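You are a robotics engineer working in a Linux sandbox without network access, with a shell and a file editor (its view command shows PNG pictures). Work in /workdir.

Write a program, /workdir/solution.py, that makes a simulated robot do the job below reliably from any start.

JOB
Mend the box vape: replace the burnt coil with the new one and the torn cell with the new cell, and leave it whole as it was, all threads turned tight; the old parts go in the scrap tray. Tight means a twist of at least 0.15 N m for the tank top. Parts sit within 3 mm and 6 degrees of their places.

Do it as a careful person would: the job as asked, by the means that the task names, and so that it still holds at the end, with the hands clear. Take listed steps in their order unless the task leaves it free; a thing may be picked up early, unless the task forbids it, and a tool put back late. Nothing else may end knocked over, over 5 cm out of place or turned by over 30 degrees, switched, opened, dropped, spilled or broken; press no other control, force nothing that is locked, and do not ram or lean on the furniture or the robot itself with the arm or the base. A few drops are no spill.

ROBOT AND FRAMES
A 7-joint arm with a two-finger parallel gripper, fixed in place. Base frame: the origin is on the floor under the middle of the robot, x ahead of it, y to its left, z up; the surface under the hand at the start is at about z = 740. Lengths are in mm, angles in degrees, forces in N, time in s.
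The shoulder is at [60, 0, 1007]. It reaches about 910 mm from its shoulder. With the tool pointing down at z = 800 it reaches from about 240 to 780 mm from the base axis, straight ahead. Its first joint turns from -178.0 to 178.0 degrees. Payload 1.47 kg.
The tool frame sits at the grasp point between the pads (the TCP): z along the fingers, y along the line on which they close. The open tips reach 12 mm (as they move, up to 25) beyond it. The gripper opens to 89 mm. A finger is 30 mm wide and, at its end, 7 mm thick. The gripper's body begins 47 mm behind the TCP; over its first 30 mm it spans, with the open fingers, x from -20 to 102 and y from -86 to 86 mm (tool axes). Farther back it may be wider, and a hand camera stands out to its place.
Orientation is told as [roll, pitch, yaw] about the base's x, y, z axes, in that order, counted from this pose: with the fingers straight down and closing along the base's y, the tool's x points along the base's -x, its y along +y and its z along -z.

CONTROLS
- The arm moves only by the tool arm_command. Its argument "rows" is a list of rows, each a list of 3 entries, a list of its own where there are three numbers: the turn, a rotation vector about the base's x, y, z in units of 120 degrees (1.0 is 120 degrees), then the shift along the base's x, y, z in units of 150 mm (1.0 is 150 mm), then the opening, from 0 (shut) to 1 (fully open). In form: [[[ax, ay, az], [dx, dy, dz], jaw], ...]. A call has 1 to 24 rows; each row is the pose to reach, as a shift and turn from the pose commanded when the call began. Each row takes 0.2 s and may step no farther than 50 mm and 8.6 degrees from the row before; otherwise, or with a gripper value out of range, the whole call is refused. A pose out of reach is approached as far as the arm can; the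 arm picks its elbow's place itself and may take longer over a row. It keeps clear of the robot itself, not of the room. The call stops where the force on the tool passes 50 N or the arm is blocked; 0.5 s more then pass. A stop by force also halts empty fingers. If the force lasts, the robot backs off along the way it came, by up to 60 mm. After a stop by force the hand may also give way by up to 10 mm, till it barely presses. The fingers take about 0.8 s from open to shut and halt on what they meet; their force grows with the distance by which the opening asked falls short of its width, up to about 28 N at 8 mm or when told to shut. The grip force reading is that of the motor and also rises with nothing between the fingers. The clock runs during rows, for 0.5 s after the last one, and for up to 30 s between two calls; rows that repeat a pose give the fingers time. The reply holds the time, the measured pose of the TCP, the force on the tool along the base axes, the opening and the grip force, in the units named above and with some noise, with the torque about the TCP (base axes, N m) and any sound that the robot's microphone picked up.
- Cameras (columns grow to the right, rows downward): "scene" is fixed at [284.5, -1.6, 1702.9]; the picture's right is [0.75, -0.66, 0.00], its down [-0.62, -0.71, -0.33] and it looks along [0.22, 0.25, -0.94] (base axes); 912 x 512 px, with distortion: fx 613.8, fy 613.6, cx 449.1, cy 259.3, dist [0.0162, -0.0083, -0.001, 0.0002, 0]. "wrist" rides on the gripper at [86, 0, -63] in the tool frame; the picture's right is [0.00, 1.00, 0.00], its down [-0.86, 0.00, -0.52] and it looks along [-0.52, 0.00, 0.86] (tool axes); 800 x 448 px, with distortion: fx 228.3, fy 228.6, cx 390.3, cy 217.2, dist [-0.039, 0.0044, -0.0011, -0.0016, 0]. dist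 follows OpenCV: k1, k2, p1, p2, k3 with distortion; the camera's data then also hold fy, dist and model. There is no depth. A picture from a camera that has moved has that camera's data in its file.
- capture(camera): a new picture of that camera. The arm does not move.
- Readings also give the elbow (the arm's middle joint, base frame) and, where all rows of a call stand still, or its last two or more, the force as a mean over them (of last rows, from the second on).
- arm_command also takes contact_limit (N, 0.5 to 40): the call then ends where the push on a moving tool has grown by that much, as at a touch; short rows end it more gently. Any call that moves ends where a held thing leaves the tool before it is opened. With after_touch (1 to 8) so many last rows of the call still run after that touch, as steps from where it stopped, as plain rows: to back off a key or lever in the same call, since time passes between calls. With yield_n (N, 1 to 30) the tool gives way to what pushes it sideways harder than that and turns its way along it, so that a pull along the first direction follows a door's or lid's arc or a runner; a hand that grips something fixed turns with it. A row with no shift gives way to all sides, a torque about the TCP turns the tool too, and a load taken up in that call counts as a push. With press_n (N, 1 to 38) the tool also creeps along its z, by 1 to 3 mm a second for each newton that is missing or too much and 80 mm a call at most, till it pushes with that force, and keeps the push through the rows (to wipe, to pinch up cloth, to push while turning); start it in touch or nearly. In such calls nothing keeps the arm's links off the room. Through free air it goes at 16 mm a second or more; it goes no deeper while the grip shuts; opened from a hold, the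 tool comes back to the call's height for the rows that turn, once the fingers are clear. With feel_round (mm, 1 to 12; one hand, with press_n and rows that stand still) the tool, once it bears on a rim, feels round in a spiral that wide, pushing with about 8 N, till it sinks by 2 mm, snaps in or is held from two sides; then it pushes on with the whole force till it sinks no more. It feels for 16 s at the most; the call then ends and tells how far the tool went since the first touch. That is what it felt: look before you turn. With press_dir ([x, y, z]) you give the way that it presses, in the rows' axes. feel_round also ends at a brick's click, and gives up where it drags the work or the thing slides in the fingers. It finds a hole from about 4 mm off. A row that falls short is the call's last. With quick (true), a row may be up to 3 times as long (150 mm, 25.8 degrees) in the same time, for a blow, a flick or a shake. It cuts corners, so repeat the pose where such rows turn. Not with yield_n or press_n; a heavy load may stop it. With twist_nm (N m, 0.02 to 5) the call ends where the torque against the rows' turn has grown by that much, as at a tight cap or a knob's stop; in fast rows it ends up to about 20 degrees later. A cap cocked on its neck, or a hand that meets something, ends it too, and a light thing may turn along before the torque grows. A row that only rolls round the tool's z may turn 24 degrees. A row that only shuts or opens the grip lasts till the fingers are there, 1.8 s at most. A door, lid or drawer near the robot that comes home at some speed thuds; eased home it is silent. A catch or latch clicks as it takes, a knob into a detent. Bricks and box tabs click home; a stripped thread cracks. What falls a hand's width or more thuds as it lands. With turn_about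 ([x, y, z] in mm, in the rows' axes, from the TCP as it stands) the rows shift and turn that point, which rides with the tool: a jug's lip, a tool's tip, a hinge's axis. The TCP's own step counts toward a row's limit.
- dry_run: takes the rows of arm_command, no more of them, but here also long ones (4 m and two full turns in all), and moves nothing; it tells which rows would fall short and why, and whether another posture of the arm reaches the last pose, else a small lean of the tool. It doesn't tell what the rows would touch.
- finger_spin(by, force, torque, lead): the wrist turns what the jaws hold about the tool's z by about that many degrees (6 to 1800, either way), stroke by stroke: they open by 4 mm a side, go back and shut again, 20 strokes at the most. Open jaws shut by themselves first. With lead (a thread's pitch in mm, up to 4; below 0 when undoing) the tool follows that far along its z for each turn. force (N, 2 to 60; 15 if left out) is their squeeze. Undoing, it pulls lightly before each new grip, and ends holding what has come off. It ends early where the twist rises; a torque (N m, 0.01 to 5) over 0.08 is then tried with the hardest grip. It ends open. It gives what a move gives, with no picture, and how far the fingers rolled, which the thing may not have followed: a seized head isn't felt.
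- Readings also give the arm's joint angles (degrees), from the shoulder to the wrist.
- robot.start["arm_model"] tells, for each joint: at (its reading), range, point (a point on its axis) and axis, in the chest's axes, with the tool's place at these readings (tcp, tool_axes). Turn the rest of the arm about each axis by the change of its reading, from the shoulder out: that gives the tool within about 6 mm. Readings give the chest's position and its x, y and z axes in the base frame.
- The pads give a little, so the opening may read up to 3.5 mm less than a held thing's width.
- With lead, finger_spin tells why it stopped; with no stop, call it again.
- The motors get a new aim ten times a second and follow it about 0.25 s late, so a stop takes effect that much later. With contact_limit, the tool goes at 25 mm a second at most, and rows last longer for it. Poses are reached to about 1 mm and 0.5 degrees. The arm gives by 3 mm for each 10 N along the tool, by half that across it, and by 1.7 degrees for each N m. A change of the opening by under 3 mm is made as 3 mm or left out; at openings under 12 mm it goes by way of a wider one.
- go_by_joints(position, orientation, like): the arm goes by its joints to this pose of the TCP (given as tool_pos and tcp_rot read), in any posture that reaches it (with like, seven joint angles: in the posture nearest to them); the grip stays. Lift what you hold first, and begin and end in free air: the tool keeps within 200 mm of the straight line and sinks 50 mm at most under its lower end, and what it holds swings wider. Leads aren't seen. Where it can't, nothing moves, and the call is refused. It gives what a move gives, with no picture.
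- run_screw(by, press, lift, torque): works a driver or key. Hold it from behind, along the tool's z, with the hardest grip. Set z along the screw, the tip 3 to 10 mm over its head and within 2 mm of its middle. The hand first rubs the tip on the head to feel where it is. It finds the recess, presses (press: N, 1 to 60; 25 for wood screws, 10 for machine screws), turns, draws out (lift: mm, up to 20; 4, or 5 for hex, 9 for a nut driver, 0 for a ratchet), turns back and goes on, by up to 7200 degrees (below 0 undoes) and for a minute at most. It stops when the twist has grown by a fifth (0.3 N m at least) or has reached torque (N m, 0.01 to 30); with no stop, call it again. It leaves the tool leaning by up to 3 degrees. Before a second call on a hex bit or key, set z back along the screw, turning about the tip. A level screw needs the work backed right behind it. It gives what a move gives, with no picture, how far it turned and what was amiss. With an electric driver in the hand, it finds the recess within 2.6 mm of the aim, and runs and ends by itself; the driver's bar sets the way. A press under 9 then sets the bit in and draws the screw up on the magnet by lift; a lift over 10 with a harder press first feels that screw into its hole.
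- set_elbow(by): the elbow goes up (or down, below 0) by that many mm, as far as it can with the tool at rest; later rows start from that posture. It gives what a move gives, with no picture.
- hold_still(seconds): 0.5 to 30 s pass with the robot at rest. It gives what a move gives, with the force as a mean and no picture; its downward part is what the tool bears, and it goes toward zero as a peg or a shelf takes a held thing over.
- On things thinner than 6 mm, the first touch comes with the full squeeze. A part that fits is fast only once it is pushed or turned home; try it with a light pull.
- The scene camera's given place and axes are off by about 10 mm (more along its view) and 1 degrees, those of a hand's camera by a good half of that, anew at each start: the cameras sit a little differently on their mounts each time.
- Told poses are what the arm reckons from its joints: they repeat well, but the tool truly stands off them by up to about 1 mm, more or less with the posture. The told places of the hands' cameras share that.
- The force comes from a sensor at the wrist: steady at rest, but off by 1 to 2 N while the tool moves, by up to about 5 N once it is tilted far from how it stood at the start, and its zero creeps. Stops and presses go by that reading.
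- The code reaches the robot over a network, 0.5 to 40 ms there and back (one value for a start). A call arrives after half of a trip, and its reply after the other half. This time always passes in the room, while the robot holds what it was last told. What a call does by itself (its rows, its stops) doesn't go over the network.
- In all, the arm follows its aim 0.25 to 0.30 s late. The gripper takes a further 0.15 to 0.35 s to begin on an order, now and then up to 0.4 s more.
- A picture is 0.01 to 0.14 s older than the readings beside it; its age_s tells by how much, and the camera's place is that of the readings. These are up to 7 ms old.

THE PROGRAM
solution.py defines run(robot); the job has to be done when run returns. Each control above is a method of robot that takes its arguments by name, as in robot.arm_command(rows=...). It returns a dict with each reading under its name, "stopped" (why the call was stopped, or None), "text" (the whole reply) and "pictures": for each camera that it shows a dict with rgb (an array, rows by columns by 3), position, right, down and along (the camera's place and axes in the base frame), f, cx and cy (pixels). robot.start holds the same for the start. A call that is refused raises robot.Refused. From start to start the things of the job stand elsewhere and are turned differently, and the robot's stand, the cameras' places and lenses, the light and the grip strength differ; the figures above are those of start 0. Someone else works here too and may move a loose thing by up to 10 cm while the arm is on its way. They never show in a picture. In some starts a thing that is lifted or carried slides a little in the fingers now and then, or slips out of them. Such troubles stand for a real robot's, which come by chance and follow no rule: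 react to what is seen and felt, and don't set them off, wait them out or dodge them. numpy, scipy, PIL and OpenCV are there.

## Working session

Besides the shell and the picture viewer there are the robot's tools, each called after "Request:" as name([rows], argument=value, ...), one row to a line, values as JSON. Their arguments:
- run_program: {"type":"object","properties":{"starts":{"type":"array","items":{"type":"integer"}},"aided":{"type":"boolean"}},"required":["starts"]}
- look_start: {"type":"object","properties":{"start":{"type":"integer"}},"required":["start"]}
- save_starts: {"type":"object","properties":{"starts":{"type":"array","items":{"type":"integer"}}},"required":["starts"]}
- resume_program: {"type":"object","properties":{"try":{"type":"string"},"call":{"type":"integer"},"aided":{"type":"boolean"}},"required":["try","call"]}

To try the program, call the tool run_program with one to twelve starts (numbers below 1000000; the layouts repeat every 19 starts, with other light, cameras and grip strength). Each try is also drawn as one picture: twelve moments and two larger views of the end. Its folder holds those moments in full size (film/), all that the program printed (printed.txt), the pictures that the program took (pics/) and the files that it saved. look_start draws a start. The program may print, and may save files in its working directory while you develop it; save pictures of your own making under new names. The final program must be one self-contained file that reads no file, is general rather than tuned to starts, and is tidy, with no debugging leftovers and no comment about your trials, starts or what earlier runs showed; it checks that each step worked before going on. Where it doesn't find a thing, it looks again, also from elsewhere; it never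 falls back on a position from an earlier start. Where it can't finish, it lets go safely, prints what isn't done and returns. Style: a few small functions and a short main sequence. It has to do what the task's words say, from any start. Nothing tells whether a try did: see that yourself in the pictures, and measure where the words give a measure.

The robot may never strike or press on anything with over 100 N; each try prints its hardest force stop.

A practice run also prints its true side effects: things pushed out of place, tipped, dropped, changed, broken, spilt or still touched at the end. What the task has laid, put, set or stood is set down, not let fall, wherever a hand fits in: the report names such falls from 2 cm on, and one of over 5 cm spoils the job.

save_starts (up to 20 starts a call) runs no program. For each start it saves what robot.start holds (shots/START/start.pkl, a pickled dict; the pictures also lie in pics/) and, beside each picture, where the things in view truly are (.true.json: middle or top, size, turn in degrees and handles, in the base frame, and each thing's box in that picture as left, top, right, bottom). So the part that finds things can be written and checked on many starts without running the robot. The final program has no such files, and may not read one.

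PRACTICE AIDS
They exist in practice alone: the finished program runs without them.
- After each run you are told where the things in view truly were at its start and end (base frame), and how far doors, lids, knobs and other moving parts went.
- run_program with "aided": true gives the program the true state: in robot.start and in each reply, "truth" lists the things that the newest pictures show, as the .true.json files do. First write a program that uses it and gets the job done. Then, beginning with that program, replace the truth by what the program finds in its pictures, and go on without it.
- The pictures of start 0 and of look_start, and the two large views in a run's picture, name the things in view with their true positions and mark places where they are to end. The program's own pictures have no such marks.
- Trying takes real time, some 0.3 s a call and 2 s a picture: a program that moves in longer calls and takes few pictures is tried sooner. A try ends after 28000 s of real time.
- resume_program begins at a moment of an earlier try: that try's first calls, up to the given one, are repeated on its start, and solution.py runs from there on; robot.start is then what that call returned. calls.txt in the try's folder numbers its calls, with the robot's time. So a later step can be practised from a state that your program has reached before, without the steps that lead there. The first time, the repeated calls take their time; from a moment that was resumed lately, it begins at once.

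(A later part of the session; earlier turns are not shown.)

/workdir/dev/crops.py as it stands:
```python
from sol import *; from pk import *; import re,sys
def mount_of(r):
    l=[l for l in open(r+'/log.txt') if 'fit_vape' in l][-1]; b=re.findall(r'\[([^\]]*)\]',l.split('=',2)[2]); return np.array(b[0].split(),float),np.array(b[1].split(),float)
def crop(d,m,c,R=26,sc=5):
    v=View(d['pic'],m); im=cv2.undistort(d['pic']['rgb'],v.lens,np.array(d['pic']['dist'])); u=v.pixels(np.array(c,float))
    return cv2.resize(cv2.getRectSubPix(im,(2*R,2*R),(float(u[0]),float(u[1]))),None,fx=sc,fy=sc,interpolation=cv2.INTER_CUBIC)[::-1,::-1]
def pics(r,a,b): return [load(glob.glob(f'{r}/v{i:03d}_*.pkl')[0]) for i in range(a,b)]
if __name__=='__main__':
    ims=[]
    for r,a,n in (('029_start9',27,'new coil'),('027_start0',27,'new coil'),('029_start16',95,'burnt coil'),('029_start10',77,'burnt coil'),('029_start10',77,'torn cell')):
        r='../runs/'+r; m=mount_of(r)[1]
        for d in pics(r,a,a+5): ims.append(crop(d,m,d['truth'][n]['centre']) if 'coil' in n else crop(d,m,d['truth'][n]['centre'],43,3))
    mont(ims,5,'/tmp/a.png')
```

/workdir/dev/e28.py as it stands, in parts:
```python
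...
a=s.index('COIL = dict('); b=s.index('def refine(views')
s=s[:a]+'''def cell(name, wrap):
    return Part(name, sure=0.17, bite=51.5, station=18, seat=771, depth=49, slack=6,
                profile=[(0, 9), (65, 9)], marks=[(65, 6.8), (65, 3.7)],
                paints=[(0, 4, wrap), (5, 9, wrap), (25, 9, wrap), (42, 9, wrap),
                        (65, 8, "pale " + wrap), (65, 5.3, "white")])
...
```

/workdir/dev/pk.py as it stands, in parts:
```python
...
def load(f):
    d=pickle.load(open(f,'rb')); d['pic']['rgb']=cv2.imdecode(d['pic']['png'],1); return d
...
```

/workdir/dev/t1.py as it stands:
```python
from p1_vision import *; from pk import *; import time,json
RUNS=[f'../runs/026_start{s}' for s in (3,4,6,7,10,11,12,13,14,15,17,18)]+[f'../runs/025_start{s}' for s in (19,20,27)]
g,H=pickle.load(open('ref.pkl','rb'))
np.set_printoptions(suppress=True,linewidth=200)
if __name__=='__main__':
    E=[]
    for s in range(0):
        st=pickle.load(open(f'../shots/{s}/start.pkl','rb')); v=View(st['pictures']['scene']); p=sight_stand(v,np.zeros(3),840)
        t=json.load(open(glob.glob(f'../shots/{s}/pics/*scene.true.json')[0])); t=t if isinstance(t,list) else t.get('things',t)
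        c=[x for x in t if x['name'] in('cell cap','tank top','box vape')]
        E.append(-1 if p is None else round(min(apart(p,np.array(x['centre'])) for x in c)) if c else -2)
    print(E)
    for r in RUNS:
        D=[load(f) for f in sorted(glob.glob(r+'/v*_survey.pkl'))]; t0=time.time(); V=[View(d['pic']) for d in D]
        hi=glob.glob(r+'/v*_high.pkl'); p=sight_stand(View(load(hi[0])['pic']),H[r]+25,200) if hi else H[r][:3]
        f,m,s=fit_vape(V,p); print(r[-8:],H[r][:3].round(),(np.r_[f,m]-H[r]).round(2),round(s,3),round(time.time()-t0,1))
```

View /workdir/runs/046_start83/film.png

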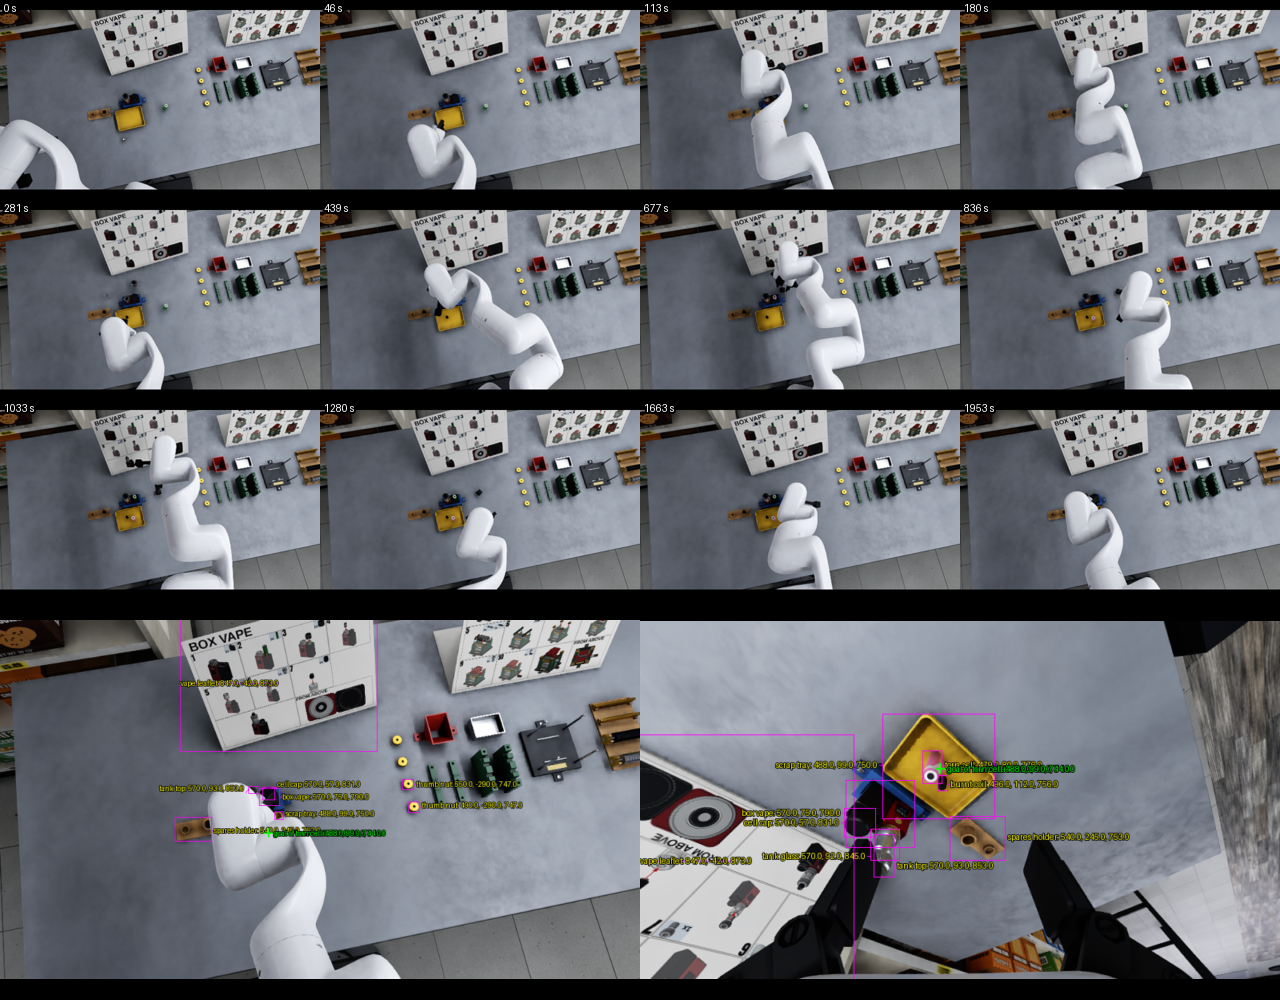

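```bash
cd /workdir/runs/046_start83 && ls && cat printed.txt | cut -c1-600 && ls film && ls pics | wc -l && head -30 calls.txt | cut -c1-250
```

```text
calls.txt
film
film.png
pics
printed.txt
solution.py
The vape is mended and the old parts are in the scrap tray.
00_0s.png
01_46s.png
02_113s.png
03_180s.png
04_281s.png
05_439s.png
06_677s.png
07_836s.png
08_1033s.png
09_1280s.png
10_1663s.png
11_1953s.png
530
1 0.0 s capture
2 1.1 s arm_command
3 6.9 s go_by_joints
4 6.9 s capture
5 9.4 s arm_command
6 9.4 s capture
7 12.3 s arm_command
8 12.3 s capture
9 15.2 s arm_command
10 15.2 s capture
11 18.1 s arm_command
12 18.1 s capture
13 21.1 s arm_command
14 21.1 s capture
15 27.6 s arm_command
16 27.6 s capture
17 30.5 s arm_command
18 30.5 s capture
19 33.5 s arm_command
20 33.5 s capture
21 36.4 s arm_command
22 36.4 s capture
23 39.3 s arm_command
24 39.3 s capture
25 46.2 s arm_command
26 46.2 s capture
27 49.1 s arm_command
28 49.1 s capture
29 52.1 s arm_command
30 52.1 s capture
```

```bash
cd /workdir/runs/046_start83 && ls pics | head -6 && python - <<'E'
import json,glob,re
calls={int(l.split()[0]):l.split() for l in open('calls.txt')}
caps=[k for k,v in calls.items() if v[3]=='capture']
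fs=sorted(glob.glob('pics/*.json'))
print(len(caps),len(fs))
prev=0
out=[]
for f,c in zip(fs[-len(caps):],caps):
    d=json.load(open(f))
    p=d.get('position')
    out.append(f"{f[5:8]}|{c}|{calls[c][1]}|{int(p[0])},{int(p[1])},{int(p[2])}" + (f" (+{c-prev})" if c-prev>3 else ""))
    prev=c
for i in range(0,len(out),4): print('   '.join(out[i:i+4]))
E
```

```text
000_scene.json
000_scene.png
000_wrist.json
000_wrist.png
001_scene.json
001_scene.png
263 265
001|1|0.0|300,19,1810   005|4|6.9|451,5,1124   007|6|9.4|482,13,994   010|8|12.3|619,-16,994
012|10|15.2|649,59,994   015|12|18.1|607,130,994   017|14|21.1|476,73,993   020|16|27.6|484,94,995
022|18|30.5|611,155,994   025|20|33.5|656,86,994   027|22|36.4|631,8,994   030|24|39.3|491,35,994
033|26|46.2|325,86,993   035|28|49.1|468,91,995   038|30|52.1|475,172,994   040|32|55.0|417,231,994
043|34|57.9|305,142,994   045|36|62.4|484,94,995   048|38|65.3|612,155,994   050|40|68.3|656,86,994
057|45|78.0|630,9,994 (+5)   059|47|81.0|491,34,993   062|49|88.4|420,-98,994   064|51|91.3|545,-160,994
067|53|94.2|592,-93,995   069|55|97.1|568,-16,994   072|57|100.0|429,-36,994   074|59|104.2|484,94,994
077|61|107.2|611,156,994   079|63|110.1|656,86,994   082|65|113.0|632,8,993   084|67|115.9|491,34,994
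106|110|191.8|424,-57,994 (+43)   106|112|194.8|557,-109,994   106|114|197.7|596,-37,994   106|116|200.7|566,38,994
107|118|203.6|429,3,994   107|133|238.1|517,54,861 (+15)   116|135|241.1|554,-44,994   117|137|244.0|688,-91,994
117|139|247.0|724,-19,994   117|141|249.9|691,56,994   117|157|280.6|556,15,995 (+16)   118|159|283.6|690,-115,839
119|161|286.5|428,2,994   119|163|289.5|567,37,995   119|165|292.4|597,-37,994   120|169|304.9|558,-109,993 (+4)
120|185|329.8|424,-57,995 (+16)   120|187|332.7|441,-82,860   123|189|335.7|419,63,994   123|191|338.6|560,50,994
123|193|341.6|579,129,994   124|197|354.0|528,195,994 (+4)   124|213|383.2|407,121,994 (+16)   124|215|386.2|391,95,993
124|217|389.1|517,160,994   125|219|392.1|564,94,994   125|221|395.0|540,15,994   125|225|406.1|402,36,994 (+4)
136|302|520.3|492,35,994 (+77)   138|304|523.3|630,9,994   140|306|526.2|657,86,995   143|308|529.2|611,155,994
145|310|532.1|483,94,994   163|337|576.5|483,94,993 (+27)   165|339|579.4|612,155,995   167|341|582.4|657,86,993
169|343|585.3|631,9,994   171|345|588.2|491,34,993   190|350|603.7|305,143,994 (+5)   192|358|617.7|418,230,994 (+8)
194|360|620.6|477,172,994   196|362|623.5|467,90,994   198|364|626.5|327,86,994   203|366|629.4|478,129,863
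220|370|640.4|552,138,994 (+4)   223|378|653.0|693,135,994 (+8)   225|380|655.9|705,216,994   227|382|658.8|649,277,994
229|384|661.8|533,195,993   234|386|664.7|692,243,869   251|390|676.9|573,11,994 (+4)   253|398|691.3|711,-22,994 (+8)
255|400|694.2|741,54,994   257|402|697.1|700,124,994   260|404|700.1|569,71,994   264|406|703.0|738,69,892
346|410|713.8|492,34,994 (+4)   348|418|726.6|631,9,994 (+8)   350|420|729.5|656,86,994   352|422|732.5|611,156,994
354|424|735.4|484,93,994   383|426|738.3|574,11,994   385|430|750.7|711,-22,994 (+4)   387|441|771.5|740,53,993 (+11)
389|443|774.4|701,124,994   391|445|777.4|569,72,994   396|447|780.3|685,-38,859   405|449|783.2|536,-17,994
407|465|820.1|671,-56,994 (+16)   409|467|823.0|704,16,994   411|469|826.0|667,91,994   413|471|828.9|534,44,994
418|473|831.9|601,31,899   426|477|838.8|534,47,994 (+4)   428|499|884.3|668,95,993 (+22)   430|501|887.2|704,22,994
432|503|890.1|672,-53,994   434|505|893.0|536,-13,994   439|507|896.0|706,-56,839   447|511|906.3|531,-16,994 (+4)
449|519|918.4|668,-56,994 (+8)   451|521|921.4|701,17,994   453|523|924.3|663,90,994   455|525|927.2|530,44,994
460|527|930.1|594,32,898   468|531|940.3|530,43,993 (+4)   470|539|953.1|664,90,994 (+8)   472|541|956.0|701,18,994
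474|543|958.9|668,-57,993   476|545|961.8|531,-16,994   480|547|964.8|701,-29,859   492|551|975.7|492,34,994 (+4)
494|559|988.3|630,8,994 (+8)   496|561|991.2|655,87,994   498|563|994.1|611,155,994   500|565|997.1|484,94,994
517|567|1000.0|419,-97,994   519|571|1010.8|546,-161,994 (+4)   521|579|1023.8|591,-94,995 (+8)   523|581|1026.7|569,-15,993
525|583|1029.6|428,-37,994   530|585|1032.6|449,-16,903   553|587|1035.5|503,-85,994   555|591|1049.2|634,-143,994 (+4)
557|599|1063.5|676,-73,994 (+8)   559|601|1066.5|649,3,994   561|603|1069.4|511,-25,994   565|605|1072.3|535,-1,861
573|607|1075.3|514,-24,994   575|612|1090.7|653,3,994 (+5)   577|620|1104.6|681,-74,994 (+8)   579|622|1107.5|638,-143,994
582|624|1110.5|508,-85,994   586|626|1113.4|555,-141,860   594|628|1116.3|507,-85,993   596|630|1123.5|638,-143,994
598|632|1126.4|679,-73,994   600|634|1129.3|654,3,994   602|636|1132.2|515,-25,994   606|638|1135.2|616,18,860
615|640|1141.3|510,-25,994   617|642|1144.3|650,3,994   619|644|1147.2|676,-74,994   621|646|1150.1|634,-143,994
623|648|1153.0|504,-85,994   627|650|1161.2|597,-149,860   635|652|1164.2|504,-85,994   637|654|1167.1|633,-142,994
639|656|1170.0|677,-74,994   642|658|1173.0|649,3,995   644|660|1179.0|510,-25,994   648|662|1181.9|667,-101,860
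656|664|1184.8|504,-85,994   658|666|1187.8|633,-142,995   660|668|1190.7|676,-74,994   662|670|1196.2|650,3,994
664|672|1199.1|510,-24,994   670|674|1202.1|638,-138,860   678|676|1205.0|504,-89,994   680|678|1207.9|632,-147,994
682|680|1214.0|676,-77,994   684|682|1217.0|650,0,995   686|684|1219.9|510,-28,994   688|686|1222.8|550,-243,993
690|688|1225.7|690,-264,994   692|690|1231.5|688,-347,995   694|692|1234.5|623,-396,993   696|694|1237.4|522,-298,995
698|696|1240.4|592,-103,994   700|698|1243.3|720,-164,994   702|700|1249.2|765,-94,994   705|702|1252.1|737,-17,994
707|704|1255.0|599,-43,994   709|706|1257.9|479,290,995   711|708|1260.8|576,392,994   713|710|1268.2|643,344,994
715|712|1271.1|647,262,994   717|714|1274.0|507,237,993   719|716|1276.9|592,102,995   721|718|1279.9|732,90,994
723|720|1287.4|751,170,994   725|722|1290.3|699,234,994   727|724|1293.2|578,163,994   729|726|1296.2|458,141,994
731|728|1299.1|579,215,994   733|730|1305.4|630,150,994   735|732|1308.3|614,71,994   737|734|1311.3|472,83,995
740|736|1314.2|310,122,994   742|738|1317.1|449,144,994   744|740|1324.2|447,225,994   746|742|1327.2|383,276,994
748|744|1330.1|282,176,994   750|746|1333.0|426,177,993   752|748|1335.9|538,262,995   754|750|1342.0|596,202,994
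756|752|1344.9|587,122,994   758|754|1347.9|444,119,994   760|756|1350.8|592,103,994   762|758|1353.7|732,91,994
764|760|1359.0|750,170,994   766|762|1361.9|699,234,994   768|764|1364.9|579,162,994   770|766|1367.8|321,-1,994
772|768|1370.7|462,28,995   774|770|1376.6|488,-49,994   776|772|1379.5|446,-119,994   779|774|1382.4|316,-62,994
781|776|1385.3|158,-280,994   783|778|1388.2|200,-416,994   785|783|1405.0|280,-402,994 (+5)   787|874|1510.8|320,-331,994 (+91)
789|876|1513.8|209,-246,994   791|878|1516.7|442,-368,994   793|880|1519.6|571,-428,994   795|882|1522.6|545,-507,994
797|886|1535.5|470,-537,994 (+4)   799|894|1550.1|401,-413,994 (+8)   801|896|1553.1|481,-162,994   803|898|1556.0|600,-241,994
805|900|1558.9|655,-179,994   807|902|1561.8|638,-97,994   809|906|1573.6|497,-105,994 (+4)   811|997|1673.9|522,65,993 (+91)
813|999|1676.8|652,116,996   816|1001|1679.8|692,45,993   818|1003|1682.7|663,-32,994   820|1005|1685.7|525,4,994
822|1009|1696.6|589,118,995 (+4)   824|1101|1803.3|730,107,994 (+92)   826|1103|1806.2|746,188,994   828|1105|1809.1|694,251,994
830|1107|1812.0|575,175,993   832|1109|1815.0|600,-4,994   834|1114|1831.4|738,30,994 (+5)   836|1126|1858.4|768,-45,995 (+12)
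838|1128|1861.4|729,-117,994   840|1130|1864.3|597,-65,993   845|1132|1867.2|654,-5,860   938|1134|1870.2|571,-17,994
940|1138|1880.4|707,-56,994 (+4)   942|1167|1926.7|741,18,994 (+29)   944|1169|1929.6|704,90,994   946|1171|1932.5|571,45,994
950|1173|1935.5|739,31,860   958|1175|1938.4|571,44,993   960|1177|1940.9|704,90,994   962|1179|1943.8|741,17,994
964|1181|1946.7|708,-57,993   966|1183|1949.6|572,-15,994   970|1185|1952.5|711,-50,861
```

```bash
cd /workdir/runs/046_start83 && python - <<'E'
import json,glob,re
calls={int(l.split()[0]):l.split() for l in open('calls.txt')}
caps=[k for k,v in calls.items() if v[3]=='capture']
fs=sorted(glob.glob('pics/*.json'),key=lambda f:int(re.findall(r'\d+',f)[0]))
prev=0
out=[]
for f,c in zip(fs[-len(caps):],caps):
    d=json.load(open(f))
    p=d.get('position')
    if float(calls[c][1])>560 and (p[2]<950 or c-prev>3):
        out.append(f"{re.findall(r'[0-9]+',f)[0]}|{c}|{calls[c][1]}|{int(p[0])},{int(p[1])},{int(p[2])}" + (f" (+{c-prev})" if c-prev>3 else ""))
    prev=c
for i in range(0,len(out),4): print('   '.join(out[i:i+4]))
E
cat /workdir/dev/spy.py; cat /workdir/dev/c1.py; cat /workdir/dev/sm.py; cat /workdir/dev/lg.sh
```

```text
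383|337|576.5|574,11,994 (+27)   396|350|603.7|685,-38,859 (+5)   405|358|617.7|536,-17,994 (+8)   418|370|640.4|601,31,899 (+4)
426|378|653.0|534,47,994 (+8)   439|390|676.9|706,-56,839 (+4)   447|398|691.3|531,-16,994 (+8)   460|410|713.8|594,32,898 (+4)
468|418|726.6|530,43,993 (+8)   480|430|750.7|701,-29,859 (+4)   492|441|771.5|492,34,994 (+11)   517|465|820.1|419,-97,994 (+16)
530|477|838.8|449,-16,903 (+4)   553|499|884.3|503,-85,994 (+22)   565|511|906.3|535,-1,861 (+4)   573|519|918.4|514,-24,994 (+8)
586|531|940.3|555,-141,860 (+4)   594|539|953.1|507,-85,993 (+8)   606|551|975.7|616,18,860 (+4)   615|559|988.3|510,-25,994 (+8)
627|571|1010.8|597,-149,860 (+4)   635|579|1023.8|504,-85,994 (+8)   648|591|1049.2|667,-101,860 (+4)   656|599|1063.5|504,-85,994 (+8)
670|612|1090.7|638,-138,860 (+5)   678|620|1104.6|504,-89,994 (+8)   845|783|1405.0|654,-5,860 (+5)   938|874|1510.8|571,-17,994 (+91)
950|886|1535.5|739,31,860 (+4)   958|894|1550.1|571,44,993 (+8)   970|906|1573.6|711,-50,861 (+4)   1063|997|1673.9|424,-57,994 (+91)
1075|1009|1696.6|517,54,861 (+4)   1168|1101|1803.3|554,-44,994 (+92)   1181|1114|1831.4|690,-115,839 (+5)   1194|1126|1858.4|428,2,994 (+12)
1206|1138|1880.4|441,-82,860 (+4)   1235|1167|1926.7|419,63,994 (+29)


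# ---------------------------------------------------------------- development wrapper
import pickle as _pickle, sys as _sys, time as _time, traceback as _tb
Rot=Rotation
_LOG=open('log.txt','w',buffering=1)
np.set_printoptions(suppress=True,precision=2,linewidth=200)
_DIA={'tank top':30,'tank glass':30,'cell cap':27.5,'burnt coil':13,'torn cell':18,'new coil':13,'new cell':18}
_WATCH=tuple(_DIA)+('spares holder','scrap tray','box vape')
class Spy:
    def __init__(s,robot):
        s._r=robot; s.start=robot.start; s.Refused=robot.Refused; s.n=0; s.calls=0; s.T={}; s.ref={}; s.last=robot.start; s.tag='x'; s.inhand=None; s.trace=[]
        s.note(robot.start,'start')
    def say(s,*a): print(f'#{s.calls} t={s.last.get("time")} v{s.n}',*a,file=_LOG)
    def note(s,r,name):
        if 'tool_pos' in r: s.last=r
        tr={t['name']:t for t in r.get('truth') or []}
        l=s.last
        if 'tool_pos' not in l: return
        p=np.array(l['tool_pos']); R=Rot.from_euler('xyz',l['tcp_rot'],degrees=True).as_matrix()@np.diag([-1.,1,-1])
        for line in (r.get('text') or '').split('\n'):
            if line.startswith('heard'): s.say(line)
        if r.get('stopped') and 'as much as was asked' not in r['stopped'] and 'amount asked' not in r['stopped']: s.say('STOP',r['stopped'][:110],l['tool_pos'],l['ft_force'])
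        s.T.update(tr)
        if 'short' in (r.get('text') or '') and name=='arm_command': s.say('SHORT',r['text'][:400].replace('\n',' | '),l['joint angles'])
        s.trace.append((s.calls,name,l.get('time'),l['tool_pos'],l['tcp_rot'],l['grip_width'],l['ft_force'],l['moment'],l['joint angles'],{n:(t.get('centre'),t.get('tilt'),t.get('yaw')) for n,t in tr.items() if n in _WATCH}))
        loc={n:R.T@(np.array(t['centre'],float)-p) for n,t in s.T.items() if n in _DIA}
        gripping=l['grip_force']>10 and l['grip_width']>3
        if s.inhand and not gripping:
            n=s.inhand[0]; s.inhand=None; s.ref[n]=s.T[n]
            if l['grip_width']<3: s.say('LOST',n,s.T[n]['centre'],'tilt',s.T[n].get('tilt'),'tcp',p)
        if gripping and not s.inhand:
            c=[n for n in loc if abs(_DIA[n]-l['grip_width'])<2 and abs(loc[n][1])<5 and np.hypot(loc[n][0],loc[n][2]-25)<40]
            if c:
                n=min(c,key=lambda n:np.hypot(loc[n][0],loc[n][2]-22)); s.inhand=[n,loc[n]]
                if np.abs(loc[n][:2]).max()>1.6: s.say('held off',n,loc[n].round(1))
        if s.inhand and s.inhand[0] in tr:
            n=s.inhand[0]
            if np.abs(loc[n]-s.inhand[1]).max()>2.1:
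                s.say('SLID',n,s.inhand[1].round(1),'->',loc[n].round(1),'tilt',s.T[n].get('tilt'),'w',l['grip_width'],'tcp',p); s.inhand[1]=loc[n]
        for n,t in tr.items():
            if n not in _WATCH: continue
            old=s.ref.setdefault(n,t)
            if s.inhand and s.inhand[0]==n: continue
            if np.abs(np.array(t['centre'])-old['centre']).max()>7:
                s.say('MOVED',n,old['centre'],'->',t['centre'],'tilt',t.get('tilt'),'yaw',old.get('yaw'),t.get('yaw'),'w',l['grip_width'],'tcp',p); s.ref[n]=t
    def __getattr__(s,name):
        f=getattr(s._r,name)
        def g(**k):
            r=f(**k); s.calls+=1
            s.note(r,name)
            if name=='capture':
                s.tag=_sys._getframe(2).f_code.co_name
                pic=dict(r['pictures'][k['camera']]); pic['png']=cv2.imencode('.png',pic.pop('rgb'))[1]
                _pickle.dump(dict(pic=pic,pos=s.last['tool_pos'],rot=s.last['tcp_rot'],w=s.last['grip_width'],truth=dict(s.T),seen=[t['name'] for t in r.get('truth') or []],call=s.calls),open(f'v{s.n:03d}_{s.tag}.pkl','wb')); s.n+=1
            return r
        return g
_run=run
_SPY=[None]
def _fmt(x):
    if isinstance(x,Part): return x.name
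    if isinstance(x,Load): return 'load'
    if isinstance(x,np.ndarray): return str(x.round(1)) if x.size<10 else f'[{len(x)}]'
    if isinstance(x,(float,np.floating)): return f'{x:.2f}'
    if isinstance(x,(tuple,list)): return '('+' '.join(_fmt(y) for y in x if not isinstance(y,View))+')'
    return '' if isinstance(x,(Job,Arm)) else getattr(x,'__name__',str(x))
def _watch(owner,name,extra=None,before=False):
    f=owner[name] if isinstance(owner,dict) else getattr(owner,name)
    def g(*a,**k):
        if before: _SPY[0].say('>>',name,_fmt(a))
        r=f(*a,**k)
        if not before and not (name=='refine' and len(a[0])>1 and not k): _SPY[0].say(name,_fmt(a),'=',_fmt(r),extra(a,r) if extra else '')
        return r
    g.__name__=name
    if isinstance(owner,dict): owner[name]=g
    else: setattr(owner,name,g)
def _err(part,pose):
    t=_SPY[0].T.get(part.name)
    return '' if t is None or pose is None else f"err {(pose[:3]-t['centre']).round(1)} tilt {t.get('tilt')}"
_G=globals()
_watch(_G,'search',lambda a,r:_err(a[1],r[0])); _watch(_G,'refine',lambda a,r:_err(a[1],r[0])); _watch(_G,'fit_vape'); _watch(_G,'sight_stand')
for _n in ('bring','screw','press','check_scrap','put','seat','pop'): _watch(Job,_n,before=True)
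for _n in ('feel','grasp_for','spot_for','look_round','pick','take','leave'): _watch(Job,_n)
_watch(Arm,'swing_to',before=True); _watch(Job,'screw',lambda a,r:''); _watch(Arm,'touch',lambda a,r:f'{a[0].stance[:3].round(1)} +{a[0].stance[2]-a[1]:.1f}')
_watch(Arm,'seize',lambda a,r:f"w {a[0].state['grip_width']} "+(_fmt(a[0].load.middle) if r else ''))
def run(robot):
    if 'tool_pos' not in robot.start: robot.start=robot.hold_still(seconds=0.5)
    spy=_SPY[0]=Spy(robot)
    try: _run(spy)
    except Exception: spy.say(_tb.format_exc()); print(_tb.format_exc()[-400:])
    finally:
        spy.say('LAST',spy.last['text'][:600].replace('\n',' | ')); spy.say('END',{n:(spy.T[n]['centre'],spy.T[n].get('tilt')) for n in _DIA if n in spy.T},'cpu',_time.process_time()); _pickle.dump(spy.trace,open('trace.pkl','wb'))
from crops import *
ims=[]
for spec in sys.argv[2:]:
    r,a,*c=spec.split(':'); r='../runs/'+r; a=int(a); m=mount_of(r)[1]
    for d in pics(r,a,a+5): ims.append(crop(d,m,[float(x) for x in c] if len(c)==3 else d['truth'][c[0]]['centre'],int(sys.argv[1]),max(1,150//int(sys.argv[1]))))
mont(ims,5,'/tmp/a.png')
import sys,re,glob,os
for r in sorted(glob.glob(f'/workdir/runs/{sys.argv[1]}*'),key=lambda r:int(r.split('start')[1])):
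    L=open(r+'/log.txt').read().split('\n'); P=open(r+'/printed.txt').read()
    ev=[l for l in L if re.search(r' (LOST|SHORT|DROP|MOVED|STOP|Traceback|swing_to)',l) and 'contact' not in l and ' t=0.0 ' not in l]
    n=lambda k:sum(k in l for l in L)
    print(os.path.basename(r),P[:60].strip(),'| surveys',n(' look_round ('),'picks',n(' pick ('),'puts',n('>> put'),'probes',sum(1 for l in L if ' touch (' in l and '= True' in l))
    for l in ev[:int(sys.argv[2]) if len(sys.argv)>2 else 6]: print('    ',re.sub(' +',' ',l)[:150])
# lg.sh RUN [from-pattern]
grep -v "touch (.*= False\|look_round\|choose\|seize ( tank top\|take (\|leave (\|sight_stand\|END" /workdir/runs/$1/log.txt | sed -n "/${2:-fit_vape}/,\$p" | sed 's/  */ /g; s/(() /(/' | cut -c1-170
```

```bash
cd /workdir/runs/046_start83 && python - <<'E'
import cv2,numpy as np
ids=[396,418,439,460,480,530,565,586,606,627,648,670,845,950,970,1075,1181,1206]
ims=[]
for i in ids:
    im=cv2.imread(f'pics/{i:03d}_wrist.png')[90:330,270:510]
    im=cv2.resize(im,None,fx=1.1,fy=1.1,interpolation=cv2.INTER_CUBIC)
    cv2.putText(im,str(i),(4,16),0,0.55,(0,255,255),2); ims.append(im)
cv2.imwrite('/tmp/a.png',np.vstack([np.hstack(ims[i:i+6]) for i in range(0,18,6)]))
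E
```

```text
(no output)
```

View /tmp/a.png

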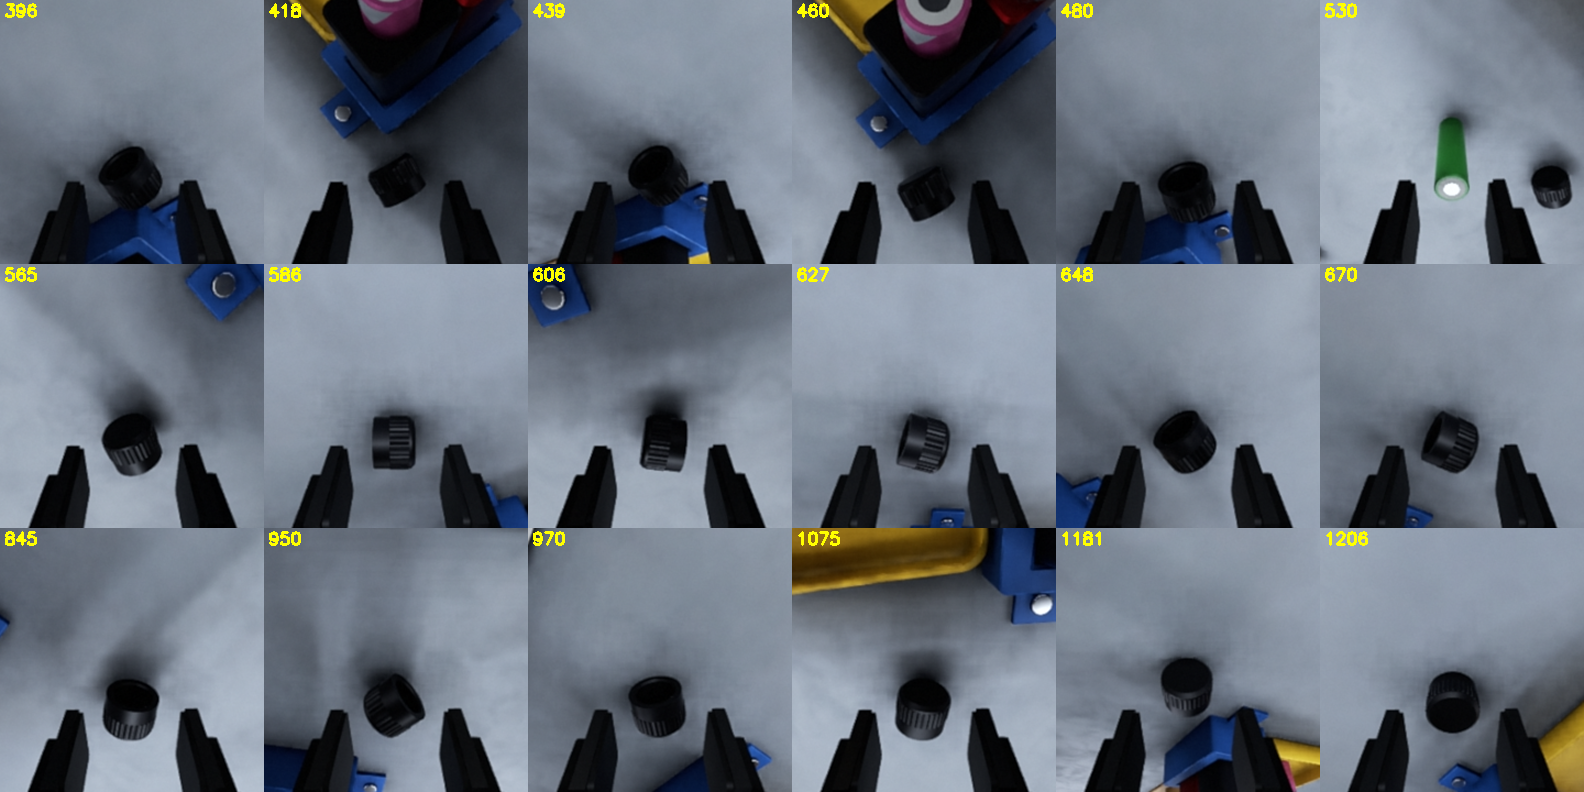

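```bash
cd /workdir/dev && sh mk.sh spy.py && cat mk.sh && cat hv.py | head -80; cat crops.py; ls
```

```text
1135 sol.py
cd /workdir/dev; cat p1_vision.py p2_job.py > sol.py; cat sol.py $1 > ../solution.py; python -m py_compile ../solution.py && wc -l sol.py
# harness: compare variants of a part's model
from ds import *
import sol, multiprocessing as mp
cv2.setNumThreads(1); np.set_printoptions(suppress=True,precision=2,linewidth=200)
VAR={}; PART=[None]
def one(job):
    r,fs=job; part=PART[0]; vape,m=calib(r); D=[load(f) for f in fs]; V=[View(d['pic'],m) for d in D]; c=np.mean([d['pos'] for d in D],0)
    J=Job.__new__(Job); J.vape=vape; J.map=M=Map(vape); M.update(V,c); out=[]
    wanted=M.filled&~J.stand(0)&M.covered([c],350)&(apart(M.grid,0*UP)<830)
    tp=true_pose(D[-1],part,vape); near=M.covered(part.outline(tp),part.radius+8)
    for o in (TOP,GLASS,CAP,OLD_COIL,OLD_CELL):
        q=true_pose(D[-1],o,vape)
        if o is not part and q is not None: wanted&=~M.covered(o.outline(q),o.radius)
    for k,P in VAR.items():
        p,s=search(V,P,M.places(wanted&near|M.covered([c],16)&near))
        if p is not None: out.append((k,r[8:],os.path.basename(fs[0])[:4],True,s,apart(tp,c),p,tp))
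        p,s=search(V,P,M.places(wanted&~near))
        if p is not None and apart(p,tp)>part.radius+6: out.append((k,r[8:],os.path.basename(fs[0])[:4],False,s,apart(p,c),p,tp))
    return out
def jobs_for(part,n,pref='0'):
    J={0:[],1:[],2:[],3:[]}
    for r in NEW:
        if r[8:]<pref: continue
        seen=set()
        for fs in surveys(r):
            d=pickle.load(open(fs[-1],'rb')); tp=true_pose(d,part,None)
            if tp is None: continue
            dist=apart(tp,np.array(d['pos'])); key=(tuple((tp[:2]//5)),dist>70)
            if key not in seen and dist<300: seen.add(key); J[2*int(tp[4]==90)+int(dist>70)].append((r,fs))
    rs=np.random.default_rng(0)
    return sum(([v[i] for i in rs.permutation(len(v))[:m]] for v,m in zip(J.values(),n)),[])
def ang(x): return np.degrees(np.arccos(np.clip((abs if PART[0] is GLASS else float)(axis_of(x[6])@axis_of(x[7])),-1,1)))
def main(part,n=(10,6,12,6),pref='0'):
    PART[0]=part; R=sum(mp.Pool(2).map(one,jobs_for(part,n,pref),1),[]); pickle.dump(R,open('/tmp/Rh.pkl','wb'))
    for k in VAR:
        print('==',k)
        for st in (0,1):
            for far in (0,1):
                X=sorted([x for x in R if x[0]==k and x[3] and (x[7][4]==90)==st and (x[5]>70)==far],key=lambda x:x[4])
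                print('  ','LS'[st],['near','far '][far],' '.join(f"{x[4]*100:.0f}"+(f"/{apart(x[6],x[7]):.1f}" if apart(x[6],x[7])>2+3*far else '')+(f"<{ang(x):.0f}" if ang(x)>4+20*far else '') for x in X))
        print('   false',' '.join(f"{x[4]*100:.0f}@{x[5]:.0f}" for x in sorted([x for x in R if x[0]==k and not x[3]],key=lambda x:-x[4])[:10]))
from sol import *; from pk import *; import re,sys
def mount_of(r):
    l=[l for l in open(r+'/log.txt') if 'fit_vape' in l][-1]; b=re.findall(r'\[([^\]]*)\]',l.split('=',2)[2]); return np.array(b[0].split(),float),np.array(b[1].split(),float)
def crop(d,m,c,R=26,sc=5):
    v=View(d['pic'],m); im=cv2.undistort(d['pic']['rgb'],v.lens,np.array(d['pic']['dist'])); u=v.pixels(np.array(c,float))
    return cv2.resize(cv2.getRectSubPix(im,(2*R,2*R),(float(u[0]),float(u[1]))),None,fx=sc,fy=sc,interpolation=cv2.INTER_CUBIC)[::-1,::-1]
def pics(r,a,b): return [load(glob.glob(f'{r}/v{i:03d}_*.pkl')[0]) for i in range(a,b)]
if __name__=='__main__':
    ims=[]
    for r,a,n in (('029_start9',27,'new coil'),('027_start0',27,'new coil'),('029_start16',95,'burnt coil'),('029_start10',77,'burnt coil'),('029_start10',77,'torn cell')):
        r='../runs/'+r; m=mount_of(r)[1]
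        for d in pics(r,a,a+5): ims.append(crop(d,m,d['truth'][n]['centre']) if 'coil' in n else crop(d,m,d['truth'][n]['centre'],43,3))
    mont(ims,5,'/tmp/a.png')
c1.py
c2.py
c3.py
cal.pkl
cal0.py
cal1.py
cap0.py
cap1.py
cap2.py
cap3.py
cap4.py
col.py
crops.py
ds.py
e.py
e1.py
e10.py
e11.py
e12.py
e13.py
e14.py
e15.py
e16.py
e17.py
e18.py
e19.py
e2.py
e20.py
e21.py
e22.py
e23.py
e24.py
e25.py
e26.py
e27.py
e28.py
e3.py
e4.py
e5.py
e6.py
e7.py
e8.py
e9.py
ed.py
h1.py
h2.py
h3.py
h4.py
h5.py
hv.py
inject.py
lg.sh
map0.py
mk.sh
mkres.py
mont.py
ok_035.py
ok_039.py
ok_041.py
ok_043.py
ok_045.py
ov.py
p1_037.py
p1_039.py
p1_041.py
p1_old.py
p1_vision.py
p2_035.py
p2_037.py
p2_039.py
p2_041.py
p2_job.py
p2_old.py
pk.py
probe.py
prof.py
ref.pkl
ringtest.py
sk1.py
slides.py
sm.py
sol.py
spy.py
spy_old.py
starts.py
t1.py
t10.py
t11.py
t12.py
t13.py
t14.py
t15.py
t16.py
t17.py
t18.py
t19.py
t2.py
t20.py
t21.py
t22.py
t23.py
t3.py
t4.py
t5.py
t6.py
t7.py
t8.py
t9.py
tr.py
vis0.py
x1.py
x2.py
xlib.py
```

Request:
run_program(starts=[83], aided=true)

```text
start 83: the program ran to its end; ended at 786 s after 457 calls; force stops 0; side effects: none; picture: runs/047_start83/film.png
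truly, at the start (base frame, mm): new coil middle [394.0, 144.0, 752.0], turned 48.0 degrees; tank glass middle [570.0, 93.0, 845.0], turned -90.0 degrees; new cell middle [507.0, -82.0, 772.0], turned -104.0 degrees; tank top middle [570.0, 93.0, 853.0], turned -90.0 degrees; drip tip middle [570.0, 93.0, 878.0], turned -90.0 degrees; cell cap middle [570.0, 57.0, 831.0], turned -90.0 degrees; scrap top [488.0, 99.0, 744.0], turned -87.0 degrees; spares holder middle [540.0, 245.0, 753.0], turned -90.0 degrees
truly, at the end (base frame, mm): tank glass middle [570.0, 92.0, 845.0], turned -94.0 degrees; tank top middle [570.0, 92.0, 853.0], turned 110.0 degrees; cell cap middle [570.0, 56.0, 831.0], turned -171.0 degrees; burnt coil middle [497.0, 111.0, 756.0], turned 153.0 degrees; torn cell middle [479.0, 78.0, 776.0], turned -132.0 degrees; scrap top [489.0, 99.0, 744.0], turned -87.0 degrees; box vape middle [570.0, 74.0, 790.0], turned -90.0 degrees; scrap tray middle [489.0, 99.0, 750.0], turned -87.0 degrees; spares holder middle [540.0, 245.0, 753.0], turned -90.0 degrees; vape leaflet middle [847.0, -42.0, 873.0], turned -83.0 degrees; thumb nut middle [490.0, -290.0, 747.0], turned -90.0 degrees; thumb nut middle [550.0, -290.0, 747.0], turned -90.0 degrees
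The vape is mended and the old parts are in the scrap tray.
```

```bash
cd /workdir/dev && sh mk.sh && cat ds.py pk.py && cat ../runs/046_start83/pics/383_wrist.json && ls ../runs/046_start83/pics | grep png | sed 's/_.*//' | sort -n | tr '\n' ' '; cat inject.py; nproc
```

```text
1135 sol.py
from crops import *
import t1,os
PARTS={p.name:p for p in (NEW_COIL,OLD_COIL,NEW_CELL,OLD_CELL,TOP,GLASS,CAP)}
def calib(r): return (t1.H[r][:3],t1.H[r][3:]) if r in t1.H else mount_of(r)
def true_pose(d,part,vape):
    t=d['truth'].get(part.name)
    if t is None or t['centre'][2]>790 or (d['w']<2*part.radius+3 and apart(np.array(t['centre']),np.array(d['pos']))<30): return None
    fl=744.5 if t['foot_top_z'][0]>742.5 else 740
    if part is TOP and 60<t['tilt']<100:
        c=np.array(t['centre'],float); p=np.r_[0,0,0,bearing(np.array(d['truth']['drip tip']['centre'],float)-c),90-t['tilt']]; p[:3]=c+6.8*axis_of(p); p[2]=fl+part.below(p[4]); return p
    if t['tilt']<10 or (part is GLASS and t['tilt']>170): return np.r_[t['centre'][:2],fl+part.height/2,0,90]
    if abs(t['tilt']-90)<15: return np.r_[t['centre'][:2],fl+part.radius,t['yaw']-90,0]
def surveys(r):
    fs=sorted(glob.glob(r+'/v*_survey.pkl'))
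    if fs: return [fs]
    fs=sorted(glob.glob(r+'/v*_look_round.pkl')); out=[]; cur=[]
    for f in fs:
        k=int(os.path.basename(f)[1:4])
        if cur and k!=last+1: cur=[]
        cur.append(f); last=k
        if len(cur)==5: out.append(cur); cur=[]
    return out
NEW=[r for r in sorted(glob.glob('../runs/0[2-9]*')) if os.path.exists(r+'/log.txt') and glob.glob(r+'/v*_look_round.pkl')]
import pickle,glob,cv2,numpy as np
def load(f):
    d=pickle.load(open(f,'rb')); d['pic']['rgb']=cv2.imdecode(d['pic']['png'],1); return d
def mont(ims,cols,out,sc=1):
    ims=[cv2.resize(i,None,fx=sc,fy=sc,interpolation=cv2.INTER_CUBIC if sc>=1 else cv2.INTER_AREA) if sc!=1 else i for i in ims]
    h=max(i.shape[0] for i in ims); w=max(i.shape[1] for i in ims)
    ims=[cv2.copyMakeBorder(i,0,h-i.shape[0],0,w-i.shape[1],0) for i in ims]
    while len(ims)%cols: ims.append(np.zeros_like(ims[0]))
    cv2.imwrite(out,np.vstack([np.hstack(ims[i:i+cols]) for i in range(0,len(ims),cols)])[...,::-1])
def lab(im,t):
    im=np.ascontiguousarray(im); cv2.putText(im,t,(4,14),0,0.45,(255,0,0),1); return im
{"position": [574.0, 11.0, 994.3], "right": [-0.6458, 0.7635, 0.0009], "down": [0.6543, 0.5528, 0.516], "along": [0.3935, 0.3338, -0.8566], "f": 228.3, "cx": 390.3, "cy": 217.2, "fy": 228.6, "dist": [-0.039, 0.0044, -0.0011, -0.0016, 0], "model": "radial", "age_s": 0.018}000 000 001 005 007 010 012 015 017 020 022 025 027 030 033 035 038 040 043 045 048 050 057 059 062 064 067 069 072 074 077 079 082 084 136 138 140 143 145 163 165 167 169 171 190 192 194 196 198 203 220 223 225 227 229 234 251 253 255 257 260 264 346 348 350 352 354 383 385 387 389 391 396 405 407 409 411 413 418 426 428 430 432 434 439 447 449 451 453 455 460 468 470 472 474 476 480 492 494 496 498 500 517 519 521 523 525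 530 553 555 557 559 561 565 573 575 577 579 582 586 594 596 598 600 602 606 615 617 619 621 623 627 635 637 639 642 644 648 656 658 660 662 664 670 678 680 682 684 686 688 690 692 694 696 698 700 702 705 707 709 711 713 715 717 719 721 723 725 727 729 731 733 735 737 740 742 744 746 748 750 752 754 756 758 760 762 764 766 768 770 772 774 776 779 781 783 785 787 789 791 793 795 797 799 801 803 805 807 809 811 813 816 818 820 822 824 826 828 830 832 834 836 838 840 845 938 940 942 944 946 950 958 960 962 964 966 970 1063 1065 1067 1069 1071 1075 1168 1170 1172 1174 1176 1181 1194 1196 1198 1200 1202 1206 1235 1237 1239 1241 1243 1245 1248 1250 1252 1254 
# ---- development only: drop parts on purpose
_rs=np.random.default_rng(int(_time.time()*1000)%2**31)
_dropped={}
_KEYS=[('tank top','put'),('tank glass','put'),('burnt coil','put'),('new coil','seat'),('tank glass','seat'),('tank top','seat'),('cell cap','put'),('torn cell','put'),('new cell','seat'),('cell cap','seat')]
_w=np.array([1,1,.4,2,1,1,1,.4,1.5,1]); _CHOSEN=[_KEYS[i] for i in _rs.choice(10,N_DROP,replace=False,p=_w/_w.sum())]
_go=Arm.go
def _go2(self,*way,**k):
    f=_sys._getframe(1)
    if self.load and len(way)>10 and f.f_code.co_name=='travel':
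        job=f.f_locals['self']; key=(self.load.part.name,_sys._getframe(2).f_code.co_name)
        if key not in _dropped and abs(self.stance[4])<3 and sum(_dropped.values())<N_DROP:
            w=np.array(way); d=apart(w,job.vape); ok=[i for i in range(52,98) if NEAR[0]<d[i]<NEAR[1]]
            _dropped[key]=int(len(ok)>0 and key in _CHOSEN)
            if _dropped[key]:
                n=int(_rs.choice(ok)); _go(self,*way[:n],**{**k,'rest':0}); v=heading(_rs.random()*360)*10/150
                _SPY[0].say('DROP',key,self.stance.round())
                self.robot.arm_command(rows=[[[0,0,0],list(v*(i+1)),(2*self.load.part.radius+10)/88.8] for i in range(3)])
                self.state=self.robot.arm_command(rows=[[[0,0,0],[0,0,0.1],0]]*2); self.load=None; self.opening=0
                raise Slip("dropped")
    return _go(self,*way,**k)
Arm.go=_go2
2
```

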